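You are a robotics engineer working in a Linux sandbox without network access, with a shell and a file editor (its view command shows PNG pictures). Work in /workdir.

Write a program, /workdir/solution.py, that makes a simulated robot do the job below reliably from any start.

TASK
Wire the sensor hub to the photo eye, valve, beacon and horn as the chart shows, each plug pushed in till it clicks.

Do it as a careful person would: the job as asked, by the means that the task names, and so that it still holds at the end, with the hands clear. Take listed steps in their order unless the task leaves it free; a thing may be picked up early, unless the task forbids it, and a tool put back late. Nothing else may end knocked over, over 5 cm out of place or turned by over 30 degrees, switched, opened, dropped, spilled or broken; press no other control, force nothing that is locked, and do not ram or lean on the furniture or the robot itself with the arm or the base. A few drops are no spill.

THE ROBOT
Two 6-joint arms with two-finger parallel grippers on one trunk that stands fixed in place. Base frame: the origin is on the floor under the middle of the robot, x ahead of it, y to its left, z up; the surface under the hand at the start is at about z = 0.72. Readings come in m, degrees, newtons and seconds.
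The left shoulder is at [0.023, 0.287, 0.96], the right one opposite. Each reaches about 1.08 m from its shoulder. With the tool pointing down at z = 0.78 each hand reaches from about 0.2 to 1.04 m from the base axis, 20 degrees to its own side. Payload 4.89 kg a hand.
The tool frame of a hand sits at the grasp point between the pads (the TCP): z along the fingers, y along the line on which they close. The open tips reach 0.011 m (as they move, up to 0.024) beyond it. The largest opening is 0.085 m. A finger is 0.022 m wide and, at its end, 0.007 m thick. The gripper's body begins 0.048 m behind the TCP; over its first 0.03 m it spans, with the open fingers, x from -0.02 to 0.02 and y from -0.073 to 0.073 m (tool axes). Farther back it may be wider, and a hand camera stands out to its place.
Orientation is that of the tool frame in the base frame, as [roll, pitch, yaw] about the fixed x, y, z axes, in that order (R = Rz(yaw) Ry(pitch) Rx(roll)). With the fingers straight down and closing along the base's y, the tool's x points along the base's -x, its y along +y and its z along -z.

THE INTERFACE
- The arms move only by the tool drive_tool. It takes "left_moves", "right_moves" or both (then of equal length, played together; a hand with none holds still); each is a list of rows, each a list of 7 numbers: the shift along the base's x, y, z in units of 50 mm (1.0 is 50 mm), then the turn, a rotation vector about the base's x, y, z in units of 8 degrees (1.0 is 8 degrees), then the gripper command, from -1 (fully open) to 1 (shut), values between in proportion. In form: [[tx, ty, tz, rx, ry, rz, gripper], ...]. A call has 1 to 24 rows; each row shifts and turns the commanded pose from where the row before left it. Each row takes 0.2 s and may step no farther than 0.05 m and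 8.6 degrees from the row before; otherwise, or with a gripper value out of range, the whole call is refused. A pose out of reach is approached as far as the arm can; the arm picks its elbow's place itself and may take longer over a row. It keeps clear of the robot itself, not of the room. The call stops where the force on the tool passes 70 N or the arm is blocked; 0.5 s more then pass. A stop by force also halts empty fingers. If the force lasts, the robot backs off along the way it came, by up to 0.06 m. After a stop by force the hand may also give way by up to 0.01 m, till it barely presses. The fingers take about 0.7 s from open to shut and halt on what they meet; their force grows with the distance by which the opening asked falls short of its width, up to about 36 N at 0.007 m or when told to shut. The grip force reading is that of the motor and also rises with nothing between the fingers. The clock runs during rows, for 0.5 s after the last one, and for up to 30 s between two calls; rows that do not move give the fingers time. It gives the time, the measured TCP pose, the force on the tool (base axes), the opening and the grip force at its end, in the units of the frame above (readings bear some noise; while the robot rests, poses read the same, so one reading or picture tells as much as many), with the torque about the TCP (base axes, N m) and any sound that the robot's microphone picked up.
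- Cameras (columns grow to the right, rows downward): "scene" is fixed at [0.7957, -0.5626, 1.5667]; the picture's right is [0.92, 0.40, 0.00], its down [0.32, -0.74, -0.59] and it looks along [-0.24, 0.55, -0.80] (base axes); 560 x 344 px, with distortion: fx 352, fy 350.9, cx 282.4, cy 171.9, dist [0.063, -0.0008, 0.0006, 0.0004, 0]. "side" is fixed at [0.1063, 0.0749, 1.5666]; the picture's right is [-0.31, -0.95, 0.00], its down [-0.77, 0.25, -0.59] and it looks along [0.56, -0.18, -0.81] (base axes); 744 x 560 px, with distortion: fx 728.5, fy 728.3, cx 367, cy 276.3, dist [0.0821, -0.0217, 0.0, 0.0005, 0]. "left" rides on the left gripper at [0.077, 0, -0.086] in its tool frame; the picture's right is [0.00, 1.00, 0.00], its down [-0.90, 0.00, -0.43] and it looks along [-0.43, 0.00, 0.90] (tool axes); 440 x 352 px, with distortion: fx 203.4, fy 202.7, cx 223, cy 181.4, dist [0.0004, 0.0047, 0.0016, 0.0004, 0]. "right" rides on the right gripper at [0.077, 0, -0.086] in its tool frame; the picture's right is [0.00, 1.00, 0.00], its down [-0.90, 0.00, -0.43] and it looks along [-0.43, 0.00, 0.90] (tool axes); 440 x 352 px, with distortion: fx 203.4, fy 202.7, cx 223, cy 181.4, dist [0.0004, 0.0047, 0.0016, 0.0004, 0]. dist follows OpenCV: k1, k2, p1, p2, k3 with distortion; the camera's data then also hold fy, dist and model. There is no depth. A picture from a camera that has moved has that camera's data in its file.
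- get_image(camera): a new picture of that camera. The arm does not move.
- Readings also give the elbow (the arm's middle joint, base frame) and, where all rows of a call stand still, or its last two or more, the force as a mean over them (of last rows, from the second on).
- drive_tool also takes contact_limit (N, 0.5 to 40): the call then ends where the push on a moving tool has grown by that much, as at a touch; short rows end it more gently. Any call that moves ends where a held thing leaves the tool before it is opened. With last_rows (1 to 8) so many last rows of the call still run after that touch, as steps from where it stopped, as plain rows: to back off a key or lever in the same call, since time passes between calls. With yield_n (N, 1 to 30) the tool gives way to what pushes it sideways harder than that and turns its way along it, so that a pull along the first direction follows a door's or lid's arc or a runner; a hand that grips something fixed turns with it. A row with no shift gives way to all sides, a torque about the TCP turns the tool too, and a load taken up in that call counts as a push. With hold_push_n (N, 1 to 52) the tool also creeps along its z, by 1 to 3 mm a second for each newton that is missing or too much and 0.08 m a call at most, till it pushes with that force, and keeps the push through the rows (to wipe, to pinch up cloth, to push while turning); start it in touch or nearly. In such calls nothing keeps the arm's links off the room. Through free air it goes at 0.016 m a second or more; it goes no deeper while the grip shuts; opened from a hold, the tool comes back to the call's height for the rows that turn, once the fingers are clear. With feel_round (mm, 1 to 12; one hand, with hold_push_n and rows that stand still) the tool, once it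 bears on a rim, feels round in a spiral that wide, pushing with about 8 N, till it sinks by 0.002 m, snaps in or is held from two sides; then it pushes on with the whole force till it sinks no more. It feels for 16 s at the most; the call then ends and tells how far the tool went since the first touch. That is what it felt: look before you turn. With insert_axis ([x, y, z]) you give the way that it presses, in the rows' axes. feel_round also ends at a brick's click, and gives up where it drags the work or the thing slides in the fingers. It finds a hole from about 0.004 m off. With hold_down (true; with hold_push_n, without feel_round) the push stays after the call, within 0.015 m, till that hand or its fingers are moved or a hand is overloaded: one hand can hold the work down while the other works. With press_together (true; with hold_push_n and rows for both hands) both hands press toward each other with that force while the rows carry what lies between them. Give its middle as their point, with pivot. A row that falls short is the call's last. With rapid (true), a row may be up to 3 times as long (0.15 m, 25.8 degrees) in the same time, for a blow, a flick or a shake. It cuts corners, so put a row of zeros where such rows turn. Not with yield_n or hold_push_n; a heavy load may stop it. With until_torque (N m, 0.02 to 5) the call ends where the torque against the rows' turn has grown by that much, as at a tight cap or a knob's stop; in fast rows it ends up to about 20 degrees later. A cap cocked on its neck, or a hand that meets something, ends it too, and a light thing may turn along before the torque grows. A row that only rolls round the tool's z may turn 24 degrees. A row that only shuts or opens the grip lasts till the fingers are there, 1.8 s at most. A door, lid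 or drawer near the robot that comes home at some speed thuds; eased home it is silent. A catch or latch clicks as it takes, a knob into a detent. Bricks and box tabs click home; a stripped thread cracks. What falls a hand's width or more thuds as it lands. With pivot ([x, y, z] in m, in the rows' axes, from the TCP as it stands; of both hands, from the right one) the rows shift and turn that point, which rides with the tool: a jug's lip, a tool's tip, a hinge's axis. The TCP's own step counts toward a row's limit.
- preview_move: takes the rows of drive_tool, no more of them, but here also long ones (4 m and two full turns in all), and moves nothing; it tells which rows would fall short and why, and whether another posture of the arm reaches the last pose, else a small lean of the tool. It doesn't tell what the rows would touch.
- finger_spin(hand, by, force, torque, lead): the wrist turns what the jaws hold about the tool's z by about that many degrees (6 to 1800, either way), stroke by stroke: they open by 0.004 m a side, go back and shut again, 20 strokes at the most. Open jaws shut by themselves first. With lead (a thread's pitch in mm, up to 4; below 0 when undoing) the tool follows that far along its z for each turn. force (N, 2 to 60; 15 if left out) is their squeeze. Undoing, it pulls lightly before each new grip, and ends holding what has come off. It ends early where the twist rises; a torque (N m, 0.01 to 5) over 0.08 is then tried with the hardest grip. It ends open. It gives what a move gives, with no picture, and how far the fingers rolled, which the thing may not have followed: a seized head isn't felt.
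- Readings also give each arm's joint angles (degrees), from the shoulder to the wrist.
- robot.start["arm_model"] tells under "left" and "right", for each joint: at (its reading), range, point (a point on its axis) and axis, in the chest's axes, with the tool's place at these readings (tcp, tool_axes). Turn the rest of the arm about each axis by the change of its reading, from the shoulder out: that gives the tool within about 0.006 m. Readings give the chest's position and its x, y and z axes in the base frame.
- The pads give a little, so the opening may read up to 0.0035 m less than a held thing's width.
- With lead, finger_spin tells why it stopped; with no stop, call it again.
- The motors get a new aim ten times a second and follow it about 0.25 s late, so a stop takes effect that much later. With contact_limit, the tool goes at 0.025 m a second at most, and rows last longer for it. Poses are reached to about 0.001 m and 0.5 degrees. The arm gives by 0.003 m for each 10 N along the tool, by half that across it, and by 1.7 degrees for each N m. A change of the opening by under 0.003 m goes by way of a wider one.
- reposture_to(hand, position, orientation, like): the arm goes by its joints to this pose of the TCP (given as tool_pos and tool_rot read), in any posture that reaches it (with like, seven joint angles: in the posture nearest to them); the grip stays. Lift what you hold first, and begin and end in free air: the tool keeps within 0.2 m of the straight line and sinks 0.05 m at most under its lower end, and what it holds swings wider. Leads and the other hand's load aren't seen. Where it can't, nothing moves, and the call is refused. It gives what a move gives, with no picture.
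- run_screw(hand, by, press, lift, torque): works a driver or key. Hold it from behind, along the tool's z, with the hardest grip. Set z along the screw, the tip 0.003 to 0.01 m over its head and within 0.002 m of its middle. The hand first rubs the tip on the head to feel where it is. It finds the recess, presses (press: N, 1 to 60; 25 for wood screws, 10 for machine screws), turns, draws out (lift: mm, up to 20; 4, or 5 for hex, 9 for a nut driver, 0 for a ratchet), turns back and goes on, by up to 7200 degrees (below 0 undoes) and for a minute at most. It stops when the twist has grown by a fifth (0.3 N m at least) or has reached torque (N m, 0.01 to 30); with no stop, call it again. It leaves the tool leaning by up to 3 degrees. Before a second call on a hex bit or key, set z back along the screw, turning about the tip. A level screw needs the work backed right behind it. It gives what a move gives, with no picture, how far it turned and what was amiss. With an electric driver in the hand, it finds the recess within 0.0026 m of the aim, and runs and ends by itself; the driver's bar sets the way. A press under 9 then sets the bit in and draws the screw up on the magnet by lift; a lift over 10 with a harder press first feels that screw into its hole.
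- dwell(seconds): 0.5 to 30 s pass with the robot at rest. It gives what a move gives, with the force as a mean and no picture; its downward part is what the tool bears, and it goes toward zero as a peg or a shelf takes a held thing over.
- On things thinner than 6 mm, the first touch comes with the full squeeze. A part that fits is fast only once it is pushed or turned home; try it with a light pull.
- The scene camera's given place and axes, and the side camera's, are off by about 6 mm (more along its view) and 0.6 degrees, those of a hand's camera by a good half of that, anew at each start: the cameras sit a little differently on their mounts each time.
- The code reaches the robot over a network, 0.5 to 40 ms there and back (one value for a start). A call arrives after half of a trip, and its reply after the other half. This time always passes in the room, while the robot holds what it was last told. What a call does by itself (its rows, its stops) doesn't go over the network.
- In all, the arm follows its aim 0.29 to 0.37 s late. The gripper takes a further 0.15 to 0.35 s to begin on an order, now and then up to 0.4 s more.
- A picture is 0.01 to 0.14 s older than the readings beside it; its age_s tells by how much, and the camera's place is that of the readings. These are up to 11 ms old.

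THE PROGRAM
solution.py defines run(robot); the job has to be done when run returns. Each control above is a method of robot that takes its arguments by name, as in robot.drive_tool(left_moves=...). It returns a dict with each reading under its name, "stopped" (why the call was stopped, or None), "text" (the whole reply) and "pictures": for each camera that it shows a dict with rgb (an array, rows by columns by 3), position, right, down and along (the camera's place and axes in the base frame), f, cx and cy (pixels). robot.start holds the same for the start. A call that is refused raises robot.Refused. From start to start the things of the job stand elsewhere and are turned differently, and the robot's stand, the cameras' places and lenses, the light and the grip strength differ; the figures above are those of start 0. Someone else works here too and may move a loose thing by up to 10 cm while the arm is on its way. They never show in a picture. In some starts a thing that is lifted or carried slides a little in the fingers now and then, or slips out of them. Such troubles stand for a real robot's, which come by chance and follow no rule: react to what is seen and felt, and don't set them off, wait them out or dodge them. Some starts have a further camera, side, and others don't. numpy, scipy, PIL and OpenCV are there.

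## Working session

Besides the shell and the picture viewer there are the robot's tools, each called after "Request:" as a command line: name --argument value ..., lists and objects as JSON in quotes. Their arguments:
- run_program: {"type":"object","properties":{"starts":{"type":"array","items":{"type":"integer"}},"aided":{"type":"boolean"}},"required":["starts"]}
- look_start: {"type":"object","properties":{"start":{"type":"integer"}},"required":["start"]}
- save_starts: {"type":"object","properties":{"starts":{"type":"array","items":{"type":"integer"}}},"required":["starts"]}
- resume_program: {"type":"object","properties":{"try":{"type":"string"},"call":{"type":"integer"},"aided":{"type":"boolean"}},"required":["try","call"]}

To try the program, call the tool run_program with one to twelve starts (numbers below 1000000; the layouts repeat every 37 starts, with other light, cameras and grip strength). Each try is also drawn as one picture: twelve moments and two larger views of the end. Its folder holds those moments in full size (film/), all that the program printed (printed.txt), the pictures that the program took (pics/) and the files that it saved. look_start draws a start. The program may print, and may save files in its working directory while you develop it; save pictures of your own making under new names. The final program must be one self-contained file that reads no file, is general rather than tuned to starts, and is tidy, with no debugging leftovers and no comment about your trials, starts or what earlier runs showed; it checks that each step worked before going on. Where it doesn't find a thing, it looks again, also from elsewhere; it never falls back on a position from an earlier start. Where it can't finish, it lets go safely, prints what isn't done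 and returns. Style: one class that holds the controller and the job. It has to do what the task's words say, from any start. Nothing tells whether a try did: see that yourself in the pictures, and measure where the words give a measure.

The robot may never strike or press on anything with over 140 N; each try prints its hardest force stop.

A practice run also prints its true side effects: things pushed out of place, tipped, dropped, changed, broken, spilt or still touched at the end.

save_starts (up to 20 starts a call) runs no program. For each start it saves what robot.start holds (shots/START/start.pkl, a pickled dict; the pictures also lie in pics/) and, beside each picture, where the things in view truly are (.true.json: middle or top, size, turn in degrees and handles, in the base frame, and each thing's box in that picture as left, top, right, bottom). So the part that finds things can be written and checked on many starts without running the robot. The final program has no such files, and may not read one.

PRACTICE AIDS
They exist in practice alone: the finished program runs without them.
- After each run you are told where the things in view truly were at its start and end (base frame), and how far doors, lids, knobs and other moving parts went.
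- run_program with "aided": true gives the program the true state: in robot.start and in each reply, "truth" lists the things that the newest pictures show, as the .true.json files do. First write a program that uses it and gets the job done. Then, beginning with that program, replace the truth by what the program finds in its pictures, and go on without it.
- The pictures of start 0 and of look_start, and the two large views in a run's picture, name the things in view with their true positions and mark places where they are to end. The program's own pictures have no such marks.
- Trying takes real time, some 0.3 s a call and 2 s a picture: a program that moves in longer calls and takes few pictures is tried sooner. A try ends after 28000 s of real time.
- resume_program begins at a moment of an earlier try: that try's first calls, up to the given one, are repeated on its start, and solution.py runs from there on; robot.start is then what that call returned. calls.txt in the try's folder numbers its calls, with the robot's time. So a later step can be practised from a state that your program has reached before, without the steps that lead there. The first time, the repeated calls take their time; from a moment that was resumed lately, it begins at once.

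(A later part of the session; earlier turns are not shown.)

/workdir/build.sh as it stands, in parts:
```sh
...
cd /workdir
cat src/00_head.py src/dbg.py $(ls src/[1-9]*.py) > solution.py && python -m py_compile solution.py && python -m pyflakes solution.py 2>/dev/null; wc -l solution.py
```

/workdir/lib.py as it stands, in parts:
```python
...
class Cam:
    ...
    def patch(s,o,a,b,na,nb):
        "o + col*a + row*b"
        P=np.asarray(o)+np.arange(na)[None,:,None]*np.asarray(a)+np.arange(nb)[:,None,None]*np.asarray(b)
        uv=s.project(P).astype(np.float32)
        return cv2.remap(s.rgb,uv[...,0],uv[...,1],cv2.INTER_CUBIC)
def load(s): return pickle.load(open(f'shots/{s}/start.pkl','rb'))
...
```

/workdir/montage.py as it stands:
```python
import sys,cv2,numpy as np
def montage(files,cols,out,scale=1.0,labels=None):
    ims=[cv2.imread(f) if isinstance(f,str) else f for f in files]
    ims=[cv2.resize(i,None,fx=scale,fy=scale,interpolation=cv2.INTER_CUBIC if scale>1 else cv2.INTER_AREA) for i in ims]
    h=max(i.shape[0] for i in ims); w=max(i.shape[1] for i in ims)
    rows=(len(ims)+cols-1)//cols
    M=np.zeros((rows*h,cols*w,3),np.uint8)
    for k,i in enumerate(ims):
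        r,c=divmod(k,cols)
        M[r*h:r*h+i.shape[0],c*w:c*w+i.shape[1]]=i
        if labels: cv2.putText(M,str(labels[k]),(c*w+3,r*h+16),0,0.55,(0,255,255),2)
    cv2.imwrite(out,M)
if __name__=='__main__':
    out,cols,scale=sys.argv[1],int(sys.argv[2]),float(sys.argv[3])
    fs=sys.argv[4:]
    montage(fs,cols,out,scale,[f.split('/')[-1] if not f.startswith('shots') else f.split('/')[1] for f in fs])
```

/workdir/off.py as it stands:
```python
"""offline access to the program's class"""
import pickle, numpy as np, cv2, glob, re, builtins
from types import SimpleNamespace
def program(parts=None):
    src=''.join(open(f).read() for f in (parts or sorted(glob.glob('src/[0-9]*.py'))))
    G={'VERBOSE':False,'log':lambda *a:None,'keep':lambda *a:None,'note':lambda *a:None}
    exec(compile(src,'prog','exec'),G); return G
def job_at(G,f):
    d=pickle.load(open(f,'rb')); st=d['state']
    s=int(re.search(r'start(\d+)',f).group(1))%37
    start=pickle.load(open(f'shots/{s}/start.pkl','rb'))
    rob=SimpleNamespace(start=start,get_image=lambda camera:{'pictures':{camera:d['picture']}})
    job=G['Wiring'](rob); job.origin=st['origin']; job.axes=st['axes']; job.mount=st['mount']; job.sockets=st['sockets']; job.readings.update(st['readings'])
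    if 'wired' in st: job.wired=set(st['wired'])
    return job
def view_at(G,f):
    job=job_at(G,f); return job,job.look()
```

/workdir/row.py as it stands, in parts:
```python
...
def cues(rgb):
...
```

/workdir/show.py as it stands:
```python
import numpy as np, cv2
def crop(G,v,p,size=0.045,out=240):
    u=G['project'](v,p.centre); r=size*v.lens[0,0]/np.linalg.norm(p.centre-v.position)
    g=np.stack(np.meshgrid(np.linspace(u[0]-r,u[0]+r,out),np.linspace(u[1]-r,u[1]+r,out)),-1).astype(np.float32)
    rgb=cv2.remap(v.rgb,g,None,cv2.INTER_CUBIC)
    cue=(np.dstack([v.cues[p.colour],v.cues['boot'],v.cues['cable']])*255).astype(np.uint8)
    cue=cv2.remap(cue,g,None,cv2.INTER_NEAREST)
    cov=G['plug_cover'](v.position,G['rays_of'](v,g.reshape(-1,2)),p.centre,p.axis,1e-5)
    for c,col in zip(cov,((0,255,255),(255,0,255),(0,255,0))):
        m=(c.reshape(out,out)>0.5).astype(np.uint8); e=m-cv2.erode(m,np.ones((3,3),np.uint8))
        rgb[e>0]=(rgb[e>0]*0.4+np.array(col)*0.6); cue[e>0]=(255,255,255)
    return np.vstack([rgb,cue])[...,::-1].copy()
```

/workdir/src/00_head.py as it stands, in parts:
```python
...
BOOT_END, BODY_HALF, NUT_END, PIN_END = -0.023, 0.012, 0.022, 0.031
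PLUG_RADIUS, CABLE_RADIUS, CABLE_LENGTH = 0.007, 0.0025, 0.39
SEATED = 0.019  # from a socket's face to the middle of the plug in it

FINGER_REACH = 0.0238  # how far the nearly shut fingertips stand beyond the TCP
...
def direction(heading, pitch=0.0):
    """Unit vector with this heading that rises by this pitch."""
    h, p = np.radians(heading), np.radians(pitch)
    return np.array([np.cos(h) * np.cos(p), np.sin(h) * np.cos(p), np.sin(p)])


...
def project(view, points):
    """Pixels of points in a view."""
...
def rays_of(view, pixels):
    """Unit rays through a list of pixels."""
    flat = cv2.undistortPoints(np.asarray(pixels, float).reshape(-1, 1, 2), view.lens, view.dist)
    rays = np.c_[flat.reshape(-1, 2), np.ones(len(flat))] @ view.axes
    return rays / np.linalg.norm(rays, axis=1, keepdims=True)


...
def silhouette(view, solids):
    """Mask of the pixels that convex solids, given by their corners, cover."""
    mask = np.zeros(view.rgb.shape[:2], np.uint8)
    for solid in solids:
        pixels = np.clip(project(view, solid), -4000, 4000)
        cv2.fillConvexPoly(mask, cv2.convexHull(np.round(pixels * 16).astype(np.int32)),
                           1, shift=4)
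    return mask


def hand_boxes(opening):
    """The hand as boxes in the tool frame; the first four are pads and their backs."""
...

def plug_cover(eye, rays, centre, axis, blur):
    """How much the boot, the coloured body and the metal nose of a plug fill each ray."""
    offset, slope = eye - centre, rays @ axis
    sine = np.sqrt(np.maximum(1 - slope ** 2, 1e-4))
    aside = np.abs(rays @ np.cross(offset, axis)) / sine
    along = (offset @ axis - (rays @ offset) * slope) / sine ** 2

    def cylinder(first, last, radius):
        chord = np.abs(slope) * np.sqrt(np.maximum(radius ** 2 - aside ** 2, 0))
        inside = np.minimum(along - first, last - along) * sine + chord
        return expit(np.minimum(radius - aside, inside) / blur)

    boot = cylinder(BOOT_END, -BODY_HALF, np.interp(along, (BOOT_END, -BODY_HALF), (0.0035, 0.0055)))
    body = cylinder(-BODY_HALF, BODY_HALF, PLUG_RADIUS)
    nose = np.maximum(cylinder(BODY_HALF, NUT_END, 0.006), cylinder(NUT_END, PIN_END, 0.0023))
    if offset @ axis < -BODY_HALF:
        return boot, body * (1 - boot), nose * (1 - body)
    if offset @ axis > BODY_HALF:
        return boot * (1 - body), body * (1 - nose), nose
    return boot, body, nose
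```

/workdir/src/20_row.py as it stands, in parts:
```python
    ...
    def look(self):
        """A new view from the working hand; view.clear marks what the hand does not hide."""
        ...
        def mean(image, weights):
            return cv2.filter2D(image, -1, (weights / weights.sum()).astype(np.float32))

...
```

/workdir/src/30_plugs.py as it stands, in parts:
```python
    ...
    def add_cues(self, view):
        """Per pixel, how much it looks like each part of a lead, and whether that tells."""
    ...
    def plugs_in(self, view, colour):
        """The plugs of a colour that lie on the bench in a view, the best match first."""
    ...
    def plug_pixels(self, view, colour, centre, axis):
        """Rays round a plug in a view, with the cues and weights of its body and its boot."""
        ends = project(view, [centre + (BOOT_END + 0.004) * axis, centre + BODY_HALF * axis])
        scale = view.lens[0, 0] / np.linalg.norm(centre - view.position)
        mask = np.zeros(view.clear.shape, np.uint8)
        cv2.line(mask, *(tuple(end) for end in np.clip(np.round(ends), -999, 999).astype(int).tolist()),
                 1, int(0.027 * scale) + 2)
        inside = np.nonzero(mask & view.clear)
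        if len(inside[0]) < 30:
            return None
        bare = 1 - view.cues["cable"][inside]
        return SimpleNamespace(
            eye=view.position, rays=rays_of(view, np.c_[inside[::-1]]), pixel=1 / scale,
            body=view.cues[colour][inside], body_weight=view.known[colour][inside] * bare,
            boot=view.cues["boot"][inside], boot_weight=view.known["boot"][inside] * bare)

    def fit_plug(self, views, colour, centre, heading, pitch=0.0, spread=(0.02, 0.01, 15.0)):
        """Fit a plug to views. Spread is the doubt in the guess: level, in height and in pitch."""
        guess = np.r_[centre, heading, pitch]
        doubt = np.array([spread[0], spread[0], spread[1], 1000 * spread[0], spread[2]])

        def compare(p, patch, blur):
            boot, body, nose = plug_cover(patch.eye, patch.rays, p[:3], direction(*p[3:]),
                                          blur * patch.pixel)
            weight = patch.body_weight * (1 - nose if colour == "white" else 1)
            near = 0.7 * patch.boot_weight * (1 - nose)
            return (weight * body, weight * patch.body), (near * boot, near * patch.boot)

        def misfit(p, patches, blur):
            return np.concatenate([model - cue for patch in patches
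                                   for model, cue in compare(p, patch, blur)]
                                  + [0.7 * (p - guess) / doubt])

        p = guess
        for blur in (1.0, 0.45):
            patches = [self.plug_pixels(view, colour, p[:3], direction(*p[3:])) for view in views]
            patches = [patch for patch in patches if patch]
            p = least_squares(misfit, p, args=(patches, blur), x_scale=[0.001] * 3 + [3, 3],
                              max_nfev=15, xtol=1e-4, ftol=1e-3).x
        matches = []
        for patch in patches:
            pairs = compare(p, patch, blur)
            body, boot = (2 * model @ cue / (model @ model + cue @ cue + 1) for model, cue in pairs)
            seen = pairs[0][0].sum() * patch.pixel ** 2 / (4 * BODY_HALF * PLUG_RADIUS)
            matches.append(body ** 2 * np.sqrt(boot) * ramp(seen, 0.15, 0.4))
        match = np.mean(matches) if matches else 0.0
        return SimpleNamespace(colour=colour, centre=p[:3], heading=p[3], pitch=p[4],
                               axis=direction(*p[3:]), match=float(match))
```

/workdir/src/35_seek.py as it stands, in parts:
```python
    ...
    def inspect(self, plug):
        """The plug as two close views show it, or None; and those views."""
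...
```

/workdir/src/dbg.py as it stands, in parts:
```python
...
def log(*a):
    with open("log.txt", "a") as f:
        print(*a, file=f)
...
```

View /workdir/v/a.png

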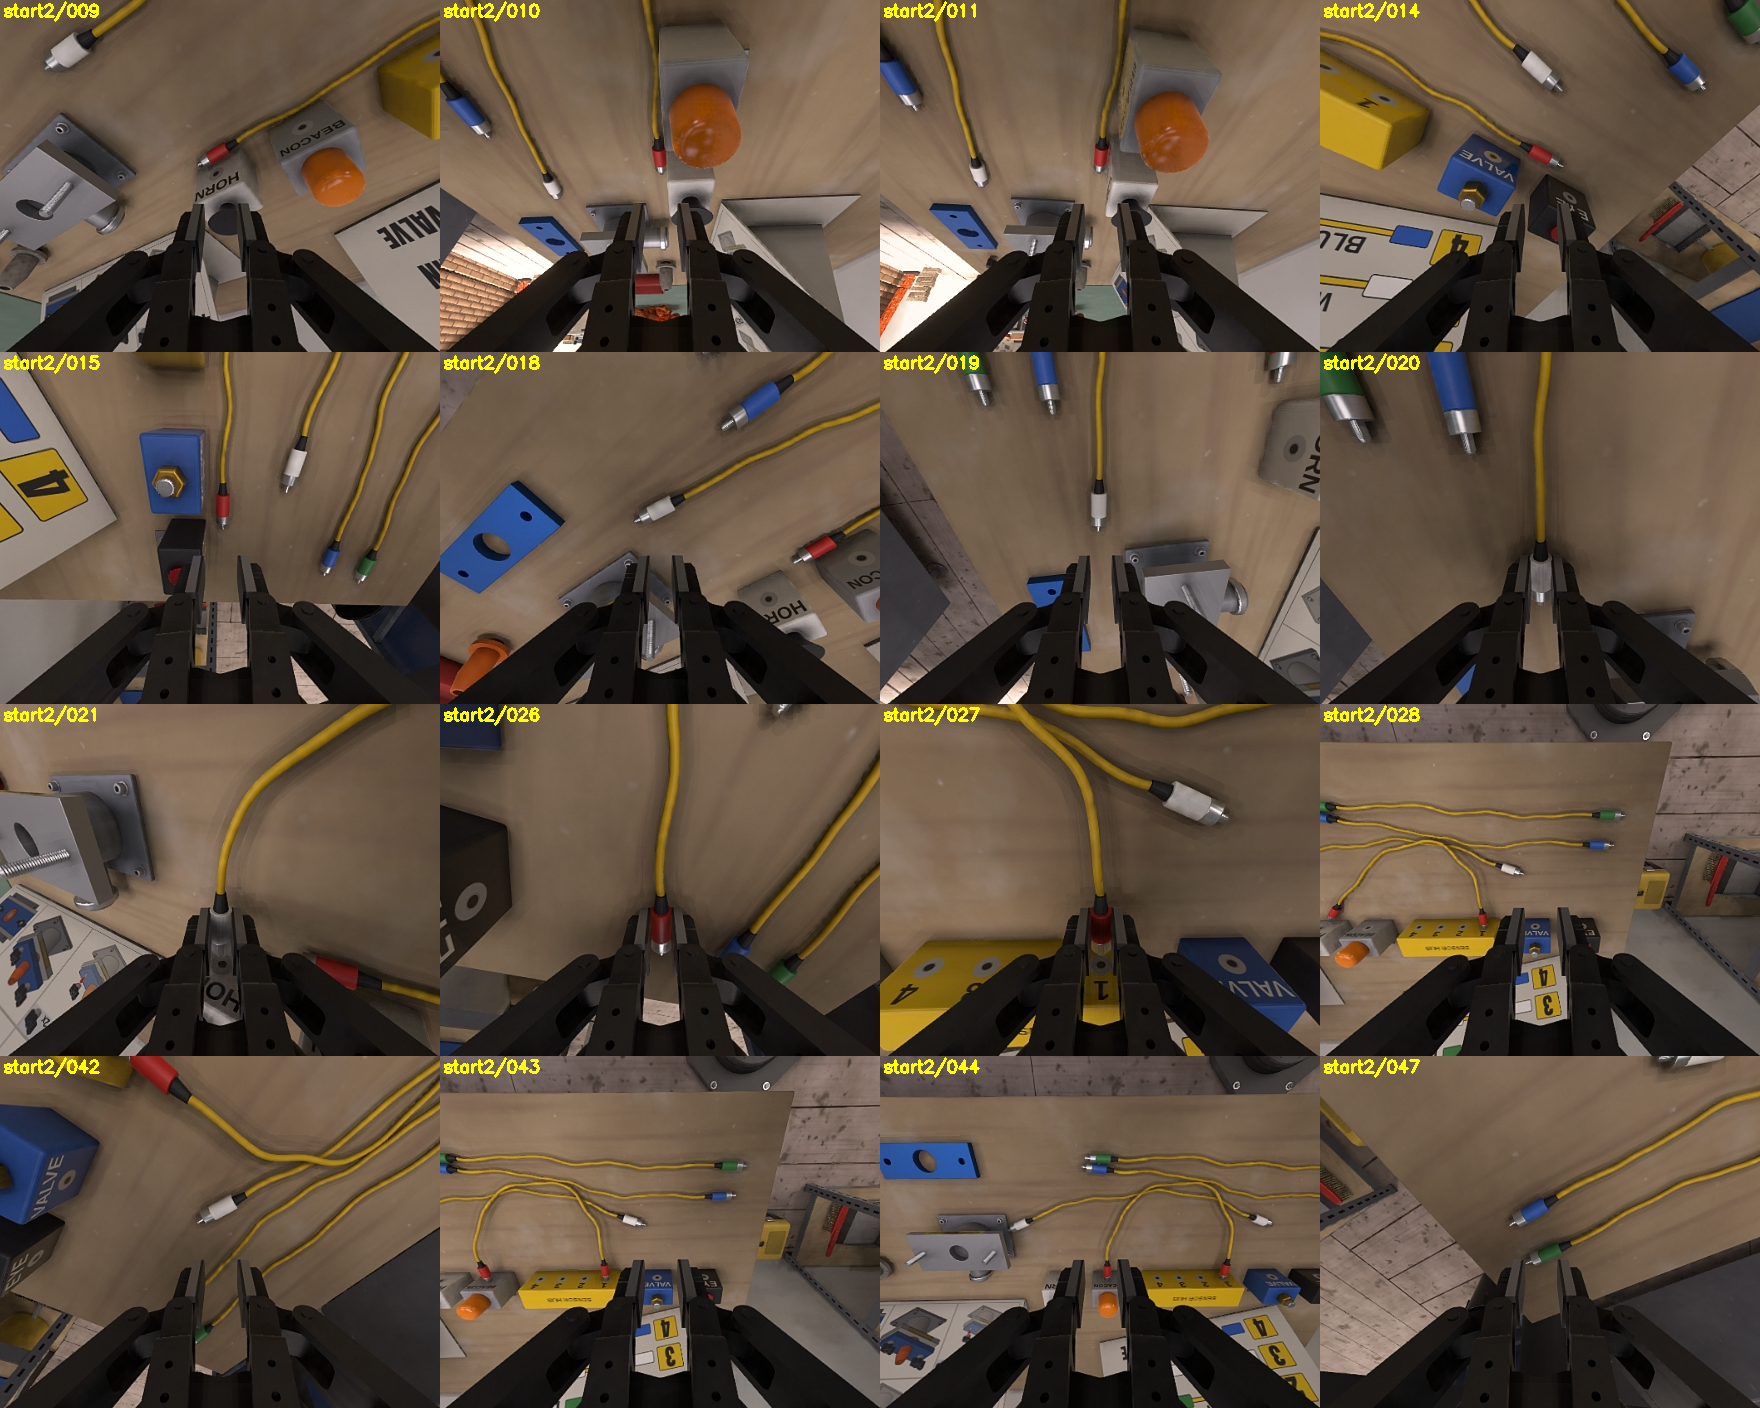

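```bash
cd /workdir && grep -v '^VIEW' runs/009_start2/log.txt | cut -c1-260 | grep -B3 -A1 '^pushed' | grep -v '^--' | cut -c1-230 | head -60; grep -B2 '^pushed' runs/009_start32/log.txt | grep '^pushed'; grep '^inspect' runs/009_start32/log.txt; head -3 runs/009_start2/calls.txt; ls runs/009_start2/pics | wc -l
```

```text
drive 156.2 [-63.  -38.5  48.5] [-0.9 -0.1  0.3] 0.014  
held [-1.   0.8  3.3] [0. 0. 0.] 0.84
drive 159.3 [-62.5 -20.7  49.3] [ -1.6 -15.5   7.2] 0.014  ['heard: snap']
pushed [ 0.4 -0.4  1. ] heard: snap
drive 160.2 [-62.5 -20.7  49.3] [-1.3 -3.1  2.2] 0.014  
drive 231.2 [155.7 -36.7  50.4] [ 1.1  0.1 -1.2] 0.0145  
held [-3.4  0.4  3.5] [-0.  0. -0.] 0.91
drive 234.3 [156.9 -20.7  51.3] [ -1.  -16.9   4. ] 0.0145  ['heard: snap']
pushed [ 0.4 -1.7  1.2] heard: snap
drive 235.2 [156.9 -20.8  51.3] [-2.1 -0.7  0.1] 0.0145  
drive 298.4 [-161.5  -28.3   48. ] [ 0.5 -1.9  0.1] 0.0141 stopped in row 10 (right hand): the force on the tool changed by as mu 
drive 299.3 [-160.5  -30.4   49.1] [ 0.4  0.  -0.3] 0.0141  
drive 305.8 [-159.4  -21.5   54.3] [ 0.5 -0.8  0.2] 0.0141 stopped in row 10 (right hand): it sank and bears again, or is held fr ['the right tool went since the first touch: [0.0057, 0.0039, 0.0056]']
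pushed [ 0.6 -2.   5.9] 
drive 306.9 [-159.4  -24.    54.8] [-0.5 -6.2  1.3] 0.0141 stopped in row 2 (right hand): the force on the tool changed by as muc 
drive 351.3 [ 63.5 -29.1  52.2] [ 0.  -2.   3.4] 0.0137 stopped in row 10 (right hand): the force on the tool changed by as mu 
drive 352.2 [ 62.8 -32.1  51.8] [ 0.1 -0.1  0. ] 0.0137  
drive 356.3 [ 63.  -19.9  54.5] [ 0.9 -2.   0. ] 0.0137 stopped in row 10 (right hand): it sank and bears again, or is held fr ['the right tool went since the first touch: [0.0054, 0.0054, 0.0015]', 'heard: snap']
pushed [-0.1  0.   2.6] heard: snap
drive 357.6 [ 62.9 -19.8  53.9] [-0.8 -0.1 -0.1] 0.0221  
drive 391.8 [-160.5  -31.9   51. ] [ 0.8 -2.2  0.7] 0.0146 stopped in row 10 (right hand): the force on the tool changed by as mu 
drive 392.7 [-159.9  -32.7   51.3] [-0.2 -0.1 -1.2] 0.0146  
drive 400.7 [-159.7  -22.    57.6] [ 0.9 -1.8  0.5] 0.014 stopped in row 10 (right hand): it sank and bears again, or is held fr ['the right tool went since the first touch: [0.0071, 0.0062, 0.0064]']
pushed [ 0.3 -0.   7.3] 
drive 401.7 [-159.6  -24.    57.9] [-0.5 -6.   3.1] 0.014 stopped in row 2 (right hand): the force on the tool changed by as muc 
drive 438.8 [-159.4  -28.7   50.2] [-0.2  4.5  1.7] 0.0142 stopped in row 10 (right hand): the force on the tool changed by as mu 
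drive 439.7 [-159.6  -32.1   50. ] [ 0.4 -0.1  2.1] 0.0142  
drive 443.9 [-159.6  -21.7   52.6] [ 0.9 -1.1  0.8] 0.0142 stopped in row 10 (right hand): it sank and bears again, or is held fr ['the right tool went since the first touch: [0.0057, 0.006, 0.0023]', 'heard: snap']
pushed [0.4 0.7 3.3] heard: snap
drive 445.2 [-159.6  -21.7   52.6] [ 0.1 -0.1  0.5] 0.0219  
drive 502.6 [-249.8  -29.6   48.3] [ 0.2 -1.9 -0.4] 0.0144 stopped in row 10 (right hand): the force on the tool changed by as mu 
drive 503.5 [-250.1  -31.    47.4] [0.3 0.1 0. ] 0.0144  
drive 510.1 [-249.8  -21.6   53.6] [ 0.6 -1.6  0. ] 0.0144 stopped in row 10 (right hand): it sank and bears again, or is held fr ['the right tool went since the first touch: [0.0058, 0.0053, 0.0061]']
pushed [ 0.3 -1.2  5.2] 
drive 511.1 [-249.5  -23.4   54.1] [-0.5 -6.9  2.2] 0.0144 stopped in row 2 (right hand): the force on the tool changed by as muc 
drive 550.1 [-20.1 -37.4  49.9] [ 0.  -0.4 -0.3] 0.0144  
held [-1.5  0.7  2.2] [ 0. -0.  0.] 0.95
drive 553.3 [-20.7 -20.6  49.9] [-0.6 -2.2 -0.8] 0.0144 stopped in row 12 (right hand): the force on the tool changed by as mu ['heard: snap']
pushed [ 0.2 -1.3  1.1] heard: snap
drive 554.8 [-21.1 -19.7  50.8] [ 0.6  0.6 -0.6] 0.0216  
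drive 586.3 [-250.9  -39.5   46.4] [-0.2  0.2 -0.3] 0.0142  
held [-1.1  0.7  2.5] [-0.  -0.  -0.1] 0.96
drive 589.5 [-249.8  -22.    48.6] [  2.6 -16.6   0. ] 0.0142  ['heard: snap']
pushed [ 0.3 -1.   0.5] heard: snap
drive 590.4 [-249.8  -22.    48.6] [ 1.3  1.1 -4.8] 0.0142  
drive 827.4 [ 20.2 -38.8  53.9] [-0.7 -0.7  0.5] 0.014  
held [ 4.3  1.1 11.5] [0.2 0.1 0.5] 0.62
drive 830.7 [ 21.4 -17.9  54.8] [-1.7 -8.8  4.5] 0.014  ['heard: snap']
pushed [0.3 1.9 1.7] heard: snap
drive 831.6 [ 21.3 -18.   54.6] [0.5 3.  0.4] 0.014  
pushed [ 0.7 -2.8  6.3] 
pushed [ 0.2 -2.9  1.7] heard: snap
pushed [ 0.2 -1.2  0.4] heard: snap
pushed [ 0.3 -2.4  5.8] 
pushed [ 1.2 -1.3  5. ] 
pushed [ 1.  -1.3  4.6] heard: snap
pushed [ 0.7 -1.5  1.9] heard: snap
pushed [ 0.3 -2.9  0.4] heard: snap
pushed [ 0.6 -0.1  3.9] heard: snap
inspect white [-284.9 -105.5    8. ] 187.2 6.7 0.91 [-284.4 -105.4    8. ]
inspect red [-156.6 -138.2    7.1] 184.4 7.3 0.89 [-156.3 -138.1    7.3]
inspect white [281.3 -12.2   9.4] 59.4 9.9 0.9 [280.7 -13.5   9. ]
inspect red [ 285.7 -117.6    7.1] 21.9 5.6 0.94 [ 285.2 -117.8    6.9]
inspect red [-116.4  -81.3    7.3] 121.7 -0.8 0.7 [-116.6  -81.     7.1]
inspect red [-72.9 -76.1   8.6] 121.0 -0.9 0.68 [-73.1 -75.8   7.5]
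inspect red [-25.3 -88.6   6.9] 108.3 2.6 0.83 [-25.1 -88.6   6.6]
inspect blue [-280.1 -164.6    6.6] 166.9 7.8 0.88 [-279.5 -164.7    6.6]
inspect blue [ 171.5 -215.8    7.2] 12.8 6.7 0.92 [ 171.1 -215.9    6.7]
inspect blue [-174.5  -92.     6.7] 98.5 5.5 0.84 [-174.3  -92.1    6.5]
inspect blue [ 171.9 -216.2    8. ] 12.8 6.6 0.91 [ 171.3 -216.4    7.2]
inspect blue [ 171.8 -181.     7.6] 7.0 5.5 0.94 [ 171.4 -181.1    7.2]
inspect blue [-159.6  -24.1   29.3] 91.6 6.8 0.9 [-159.6  -25.7   28. ]
inspect green [-175.1 -226.8    6.6] 170.4 6.0 0.91 [-174.7 -226.8    6.9]
inspect green [  89.7 -215.6    6.6] 356.8 3.6 0.94 [  89.3 -215.7    6.5]
inspect white [320.9 -45.3   8.9] 40.8 11.6 0.8 [319.9 -46.1   7.9]
inspect white [259.8 -75.7   8.3] 41.1 5.8 0.95 [259.4 -76.    8. ]
inspect blue [-248.7 -156.1    7.6] 155.0 8.3 0.87 [-248.2 -156.2    7.1]
inspect white [-114.3  -95.5    8.7] 152.3 8.2 0.88 [-113.6  -95.9    8. ]
inspect white [ 290.7 -112.     8.5] 18.5 6.7 0.93 [ 290.1 -112.2    8.5]
1 3.2 s drive_tool
2 5.7 s drive_tool
3 5.8 s get_image
288
```

```bash
cd /workdir && python - <<'EOF'
s=open('src/00_head.py').read()
old=s[s.index('    for solid in solids:\n'):s.index('    return mask\n')]
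new='''    for solid in solids:
        parts = np.linspace(0, 1, 9)[:, None, None, None]
        points = (solid[:, None] * parts + solid * (1 - parts)).reshape(-1, 3)
        points = points[(points - view.position) @ view.axes[2] > 0.01]
        if len(points):
            pixels = np.round(np.clip(project(view, points), -4000, 4000) * 16).astype(np.int32)
            cv2.fillConvexPoly(mask, cv2.convexHull(pixels), 1, shift=4)
'''
s=s.replace(old,new)
open('src/00_head.py','w').write(s)
EOF
python - <<'EOF'
import os; os.chdir('/workdir')
from off import *
from show import crop
from montage import montage
np.set_printoptions(precision=1,suppress=True,linewidth=200)
G=program(); ims=[]
for r,ks,c,at in (('2',(9,10),'red',(239,-7)),('2',(24,25),'red',(-255,-92)),('2',(45,46),'blue',(-266,-152)),('2',(75,76),'green',(-276,-201)),('2',(81,82),'green',(97,-215)),('2',(40,41),'white',(-114,-110)),('2',(18,19),'white',(283,-144))):
    vs=[]
    for k in ks:
        job,v=view_at(G,f'runs/009_start{r}/view{k:03d}.pkl'); job.add_cues(v); vs.append(v)
    it=iter(vs); job.look_near=lambda *a:next(it); G['log']=print
    p,_=job.inspect(SimpleNamespace(colour=c,centre=np.r_[at,7]/1000,heading=0))
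    for v in vs: ims.append(crop(G,v,p,0.04,250))
montage(ims,7,'v/a.png')
EOF
```

```text
inspect red [241.   -6.9   6.9] -0.0 2.7 0.86 [240.8  -6.9   6.7]
inspect red [-255.5  -92.7    7.6] 199.5 4.4 0.88 [-255.1  -92.6    7.3]
inspect blue [-266.1 -152.6    7.8] 182.8 6.8 0.89 [-265.6 -152.6    7. ]
inspect green [-276.7 -201.2    7.5] 178.6 6.0 0.91 [-276.3 -201.2    7.1]
inspect green [  97.9 -214.9    6.8] 356.2 2.9 0.9 [  97.7 -214.9    6.8]
inspect white [-113.9 -110.2    8.2] 158.2 4.0 0.87 [-113.5 -110.3    7.7]
inspect white [ 283.2 -144.2    7.8] 352.5 -0.8 0.92 [ 283.3 -144.2    8.6]
```

View /workdir/v/a.png

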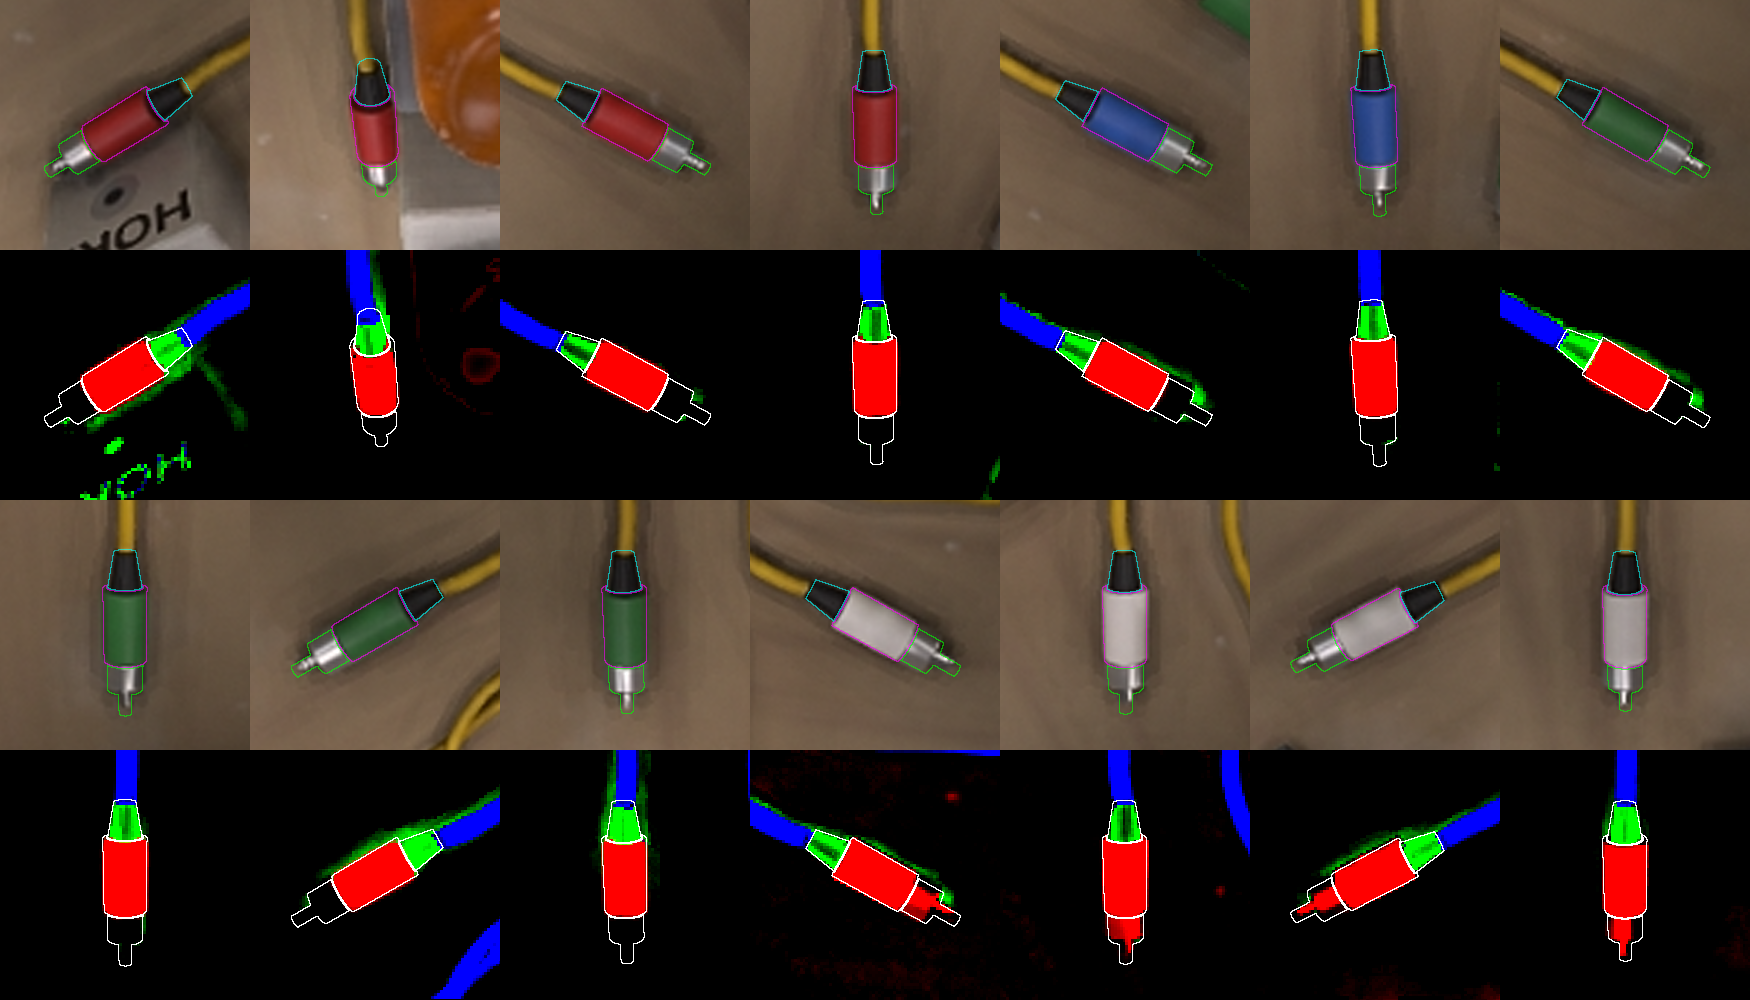

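```bash
cd /workdir && python - <<'EOF'
import os; os.chdir('/workdir')
from off import *
from montage import montage
import re
ims=[];lab=[]
for r in ('009_start2','009_start32'):
    k=0
    for l in open(f'runs/{r}/log.txt'):
        if l.startswith('VIEW'): k=int(l.split()[1])
        if l.startswith('held') and len(ims)<(20 if r.endswith('t2') else 30):
            d=pickle.load(open(f'runs/{r}/view{k:03d}.pkl','rb'))
            im=d['rgb'][175:275,195:251].astype(np.float32); im=np.clip(im*1.8,0,255).astype(np.uint8)
            ims.append(cv2.resize(im[...,::-1],None,fx=3.2,fy=3.2,interpolation=cv2.INTER_CUBIC)); lab.append(k)
montage(ims,10,'v/a.png',1,lab)
EOF
```

```text
(no output)
```

View /workdir/v/a.png

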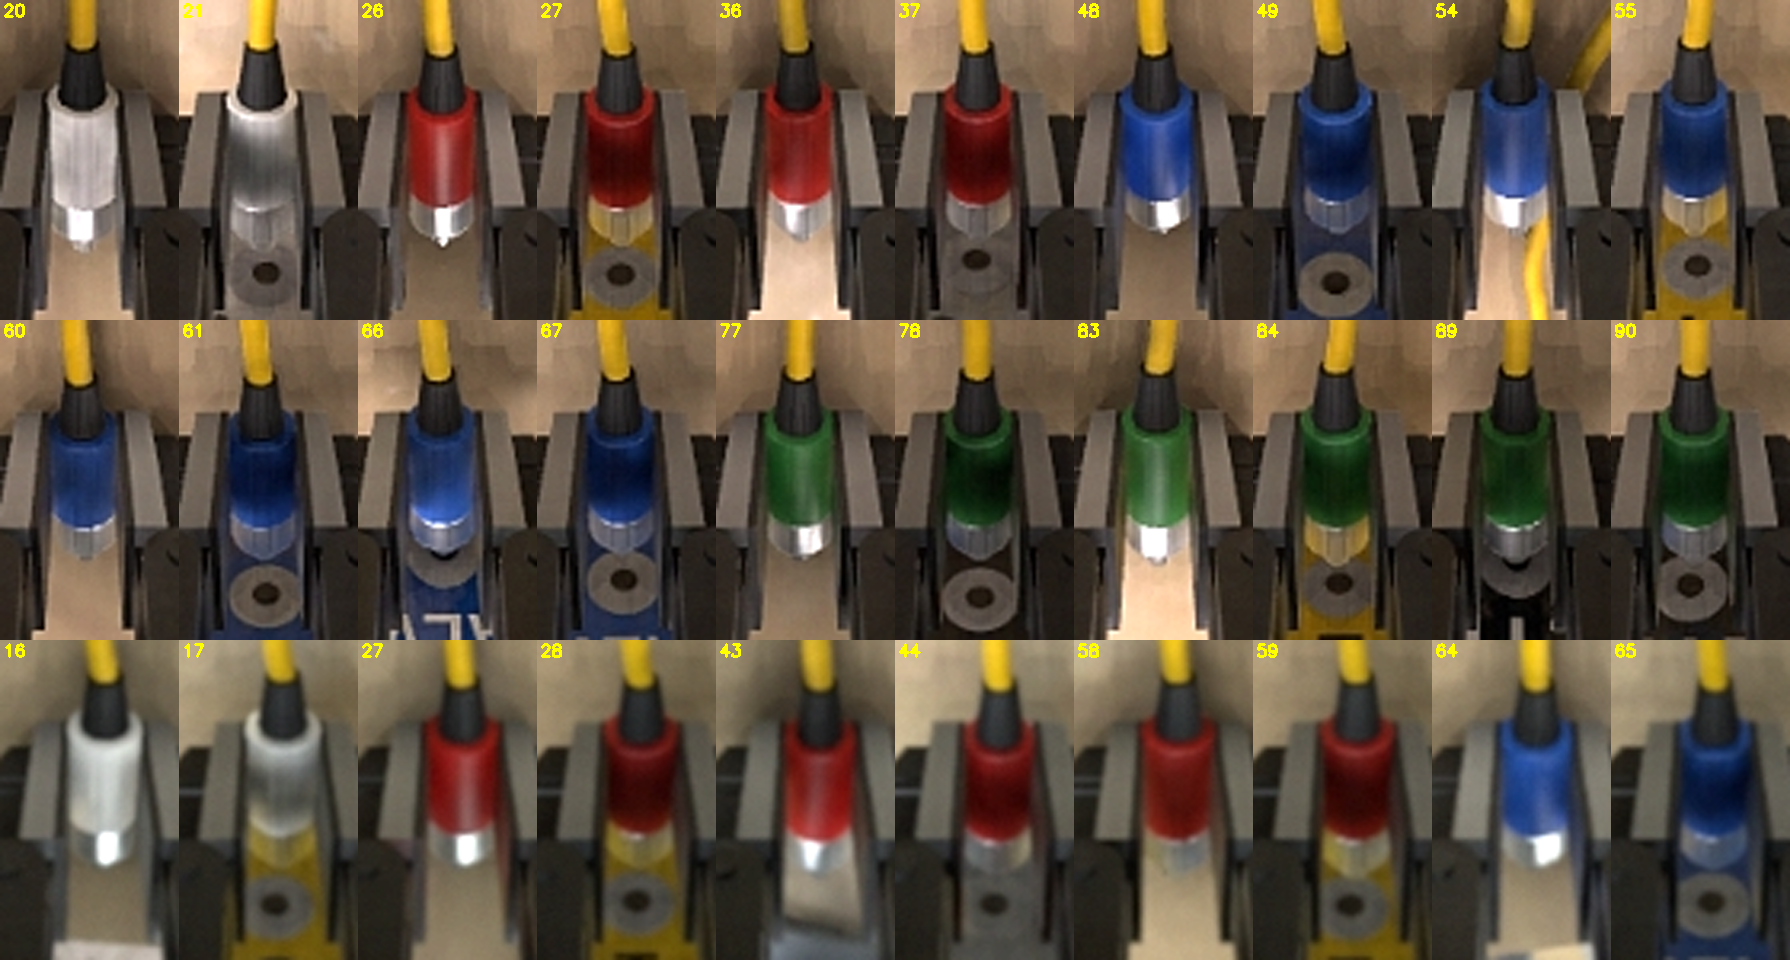

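```bash
cd /workdir && python - <<'EOF'
s=open('src/00_head.py').read()
a=s.index('def plug_cover(')
s=s[:a]+'''def plug_cover(eye, rays, centre, axis, blur):
    """How much the cable, the boot, the coloured body and the metal nose fill each ray."""
    offset, slope = eye - centre, rays @ axis
    sine = np.sqrt(np.maximum(1 - slope ** 2, 1e-4))
    aside = np.abs(rays @ np.cross(offset, axis)) / sine
    along = (offset @ axis - (rays @ offset) * slope) / sine ** 2

    def cylinder(first, last, radius):
        chord = np.abs(slope) * np.sqrt(np.maximum(radius ** 2 - aside ** 2, 0))
        inside = np.minimum(along - first, last - along) * sine + chord
        return expit(np.minimum(radius - aside, inside) / blur)

    taper = np.interp(along, (BOOT_END, -BODY_HALF), BOOT_RADII)
    parts = [cylinder(-0.1, BOOT_END, CABLE_RADIUS), cylinder(BOOT_END, -BODY_HALF, taper),
             cylinder(-BODY_HALF, BODY_HALF, PLUG_RADIUS),
             np.maximum(cylinder(BODY_HALF, NUT_END, 0.006), cylinder(NUT_END, PIN_END, 0.0023))]
    shown = list(parts)
    for i, joint in enumerate((BOOT_END, -BODY_HALF, BODY_HALF)):
        front, back = (i, i + 1) if offset @ axis < joint else (i + 1, i)
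        shown[back] = np.minimum(shown[back], 1 - parts[front])
    return shown


'''
s=s.replace("PLUG_RADIUS, CABLE_RADIUS, CABLE_LENGTH = 0.007, 0.0025, 0.39\n","PLUG_RADIUS, CABLE_RADIUS, CABLE_LENGTH = 0.007, 0.0025, 0.39\nBOOT_RADII = (0.0035, 0.0055)\n")
open('src/00_head.py','w').write(s)

s=open('src/30_plugs.py').read()
s=s.replace('''with the cues and weights of its body and its boot."""''','''with their cues and weights for each part."""''')
a=s.index('        bare = 1 - view.cues'); b=s.index('    def fit_plug')
s=s[:a]+'''        cues = np.array([view.cues[part][inside] for part in ("cable", "boot", colour)])
        weights = np.array([view.known[part][inside] for part in ("cable", "boot", colour)])
        weights[1:] *= 1 - cues[0]
        return SimpleNamespace(eye=view.position, rays=rays_of(view, np.c_[inside[::-1]]),
                               pixel=1 / scale, cues=cues, weights=weights * [[0.7], [0.5], [1.0]])

'''+s[b:]
a=s.index('        def compare(p, patch, blur):'); b=s.index('        p = guess')
s=s[:a]+'''        def compare(p, patch, blur):
            *parts, nose = plug_cover(patch.eye, patch.rays, p[:3], direction(*p[3:]),
                                      blur * patch.pixel)
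            weights = patch.weights * (1 - np.outer([0, 1, colour == "white"], nose))
            return weights * parts, weights * patch.cues

        def misfit(p, patches, blur):
            return np.concatenate([np.subtract(*compare(p, patch, blur)).ravel() for patch in patches]
                                  + [0.7 * (p - guess) / doubt])

'''+s[b:]
a=s.index('            pairs = compare'); b=s.index('            matches.append')
s=s[:a]+'''            model, cues = compare(p, patch, blur)
            _, boot, body = 2 * (model * cues).sum(axis=1) / ((model ** 2 + cues ** 2).sum(axis=1) + 0.5)
            seen = model[2].sum() * patch.pixel ** 2 / (4 * BODY_HALF * PLUG_RADIUS)
'''+s[b:]
open('src/30_plugs.py','w').write(s)
s=open('show.py').read().replace("((0,255,255),(255,0,255),(0,255,0))","((255,0,0),(0,255,255),(255,0,255),(0,255,0))")
open('show.py','w').write(s)
EOF
cat > t_dims.py <<'EOF'
from off import *
import sys
from scipy.optimize import least_squares
np.set_printoptions(precision=2,suppress=True,linewidth=200)
G=program(); G['log']=lambda *a:None
# flat-lying plugs seen in several calibration/survey views of run 008
sets=[]
for s in (1,2,3,4,14,19,20,35):
    j2=job_at(G,f'runs/008_start{s}/view008.pkl'); vs=[]
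    for k in range(1,12):
        job=job_at(G,f'runs/008_start{s}/view{k:03d}.pkl'); j2.readings=job.readings; j2.robot=job.robot; v=j2.look(); j2.add_cues(v); vs.append(v)
    for c in G['CHART']:
        P=[(p,v) for v in vs for p in j2.plugs_in(v,c) if p.match>0.75]
        for side in (-1,1):
            Q=[(p,v) for p,v in P if p.centre[0]*side>0 and np.linalg.norm(p.centre-v.position)<0.26 and all(30<u<m-30 for u,m in zip(G['project'](v,p.centre),(440,352)))]
            if len(Q)>=2: sets.append((s,c,j2,Q))
def go():
    R=[]
    for s,c,j,Q in sets:
        p=j.fit_plug([v for _,v in Q],c,Q[0][0].centre,Q[0][0].heading); R.append((p.centre[2]*1000,p.pitch,p.match))
    return np.array(R)
R=go()
for (s,c,j,Q),r in zip(sets,R): print(s,c,len(Q),Q[0][0].centre[:2]*1000,r)
print('base',np.median(R,axis=0))
for name,vals in (('BODY_HALF',(0.0115,0.0125,0.013)),('BOOT_END',(-0.022,-0.024)),('PLUG_RADIUS',(0.0067,0.0073)),('CABLE_RADIUS',(0.0028,)),('BOOT_RADII',((0.003,0.005),(0.0035,0.006)))):
    old=G[name]
    for v in vals: G[name]=v; R=go(); print(name,v,np.median(R,axis=0),R[:,2].mean().round(4))
    G[name]=old
print(go()[:,2].mean())
EOF
python t_dims.py
```

```text
1 white 2 [-151.91  -64.96] [7.31 4.98 0.93]
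2 red 2 [-200.81  -17.1 ] [7.22 3.31 0.87]
2 red 2 [241.09  -7.06] [7.26 2.78 0.82]
2 white 2 [-156.58  -84.31] [6.9  3.24 0.89]
3 red 2 [-135.35  -61.75] [7.54 8.43 0.87]
3 white 2 [-248.36  -27.34] [6.52 0.59 0.85]
3 white 3 [194.87 -16.87] [9.51 5.61 0.88]
4 red 2 [-193.82  -30.9 ] [6.64 4.82 0.94]
4 red 2 [247.42  -6.51] [7.24 1.84 0.9 ]
4 white 3 [158.2  -42.93] [7.75 3.65 0.92]
14 red 3 [-133.69  -17.35] [7.3  3.8  0.78]
14 white 3 [137.55 -38.58] [8.71 3.49 0.89]
19 red 3 [-139.8   -19.73] [7.55 1.07 0.83]
19 white 2 [-236.65  -36.46] [ 6.92 -1.05  0.88]
19 blue 2 [144.59 -17.11] [6.58 5.39 0.86]
20 red 2 [-219.56  -29.19] [6.35 2.42 0.93]
20 red 3 [222.9  -16.99] [7.06 3.69 0.9 ]
20 green 3 [-128.36  -16.29] [6.76 1.99 0.9 ]
20 white 3 [190.82 -56.01] [8.67 0.38 0.93]
35 red 2 [-230.44  -14.19] [6.23 2.8  0.89]
35 red 3 [211.5  -37.94] [6.88 3.08 0.82]
35 white 2 [201.25 -79.78] [ 8.33 -0.09  0.92]
35 blue 3 [205.51  -9.17] [ 8.25 -1.14  0.81]
base [7.24 3.08 0.89]
BODY_HALF 0.0115 [7.58 5.7  0.88] 0.8774
BODY_HALF 0.0125 [ 6.78 -0.66  0.87] 0.8723
BODY_HALF 0.013 [ 6.51 -4.33  0.86] 0.8584
BOOT_END -0.022 [7.31 2.66 0.89] 0.8764
BOOT_END -0.024 [7.22 2.81 0.89] 0.8769
PLUG_RADIUS 0.0067 [7.55 3.43 0.88] 0.8723
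PLUG_RADIUS 0.0073 [6.74 2.64 0.89] 0.8761
CABLE_RADIUS 0.0028 [7.24 2.85 0.89] 0.8782
BOOT_RADII (0.003, 0.005) [7.28 2.41 0.87] 0.8725
BOOT_RADII (0.0035, 0.006) [7.09 3.65 0.89] 0.8763
0.8785140225632485
```

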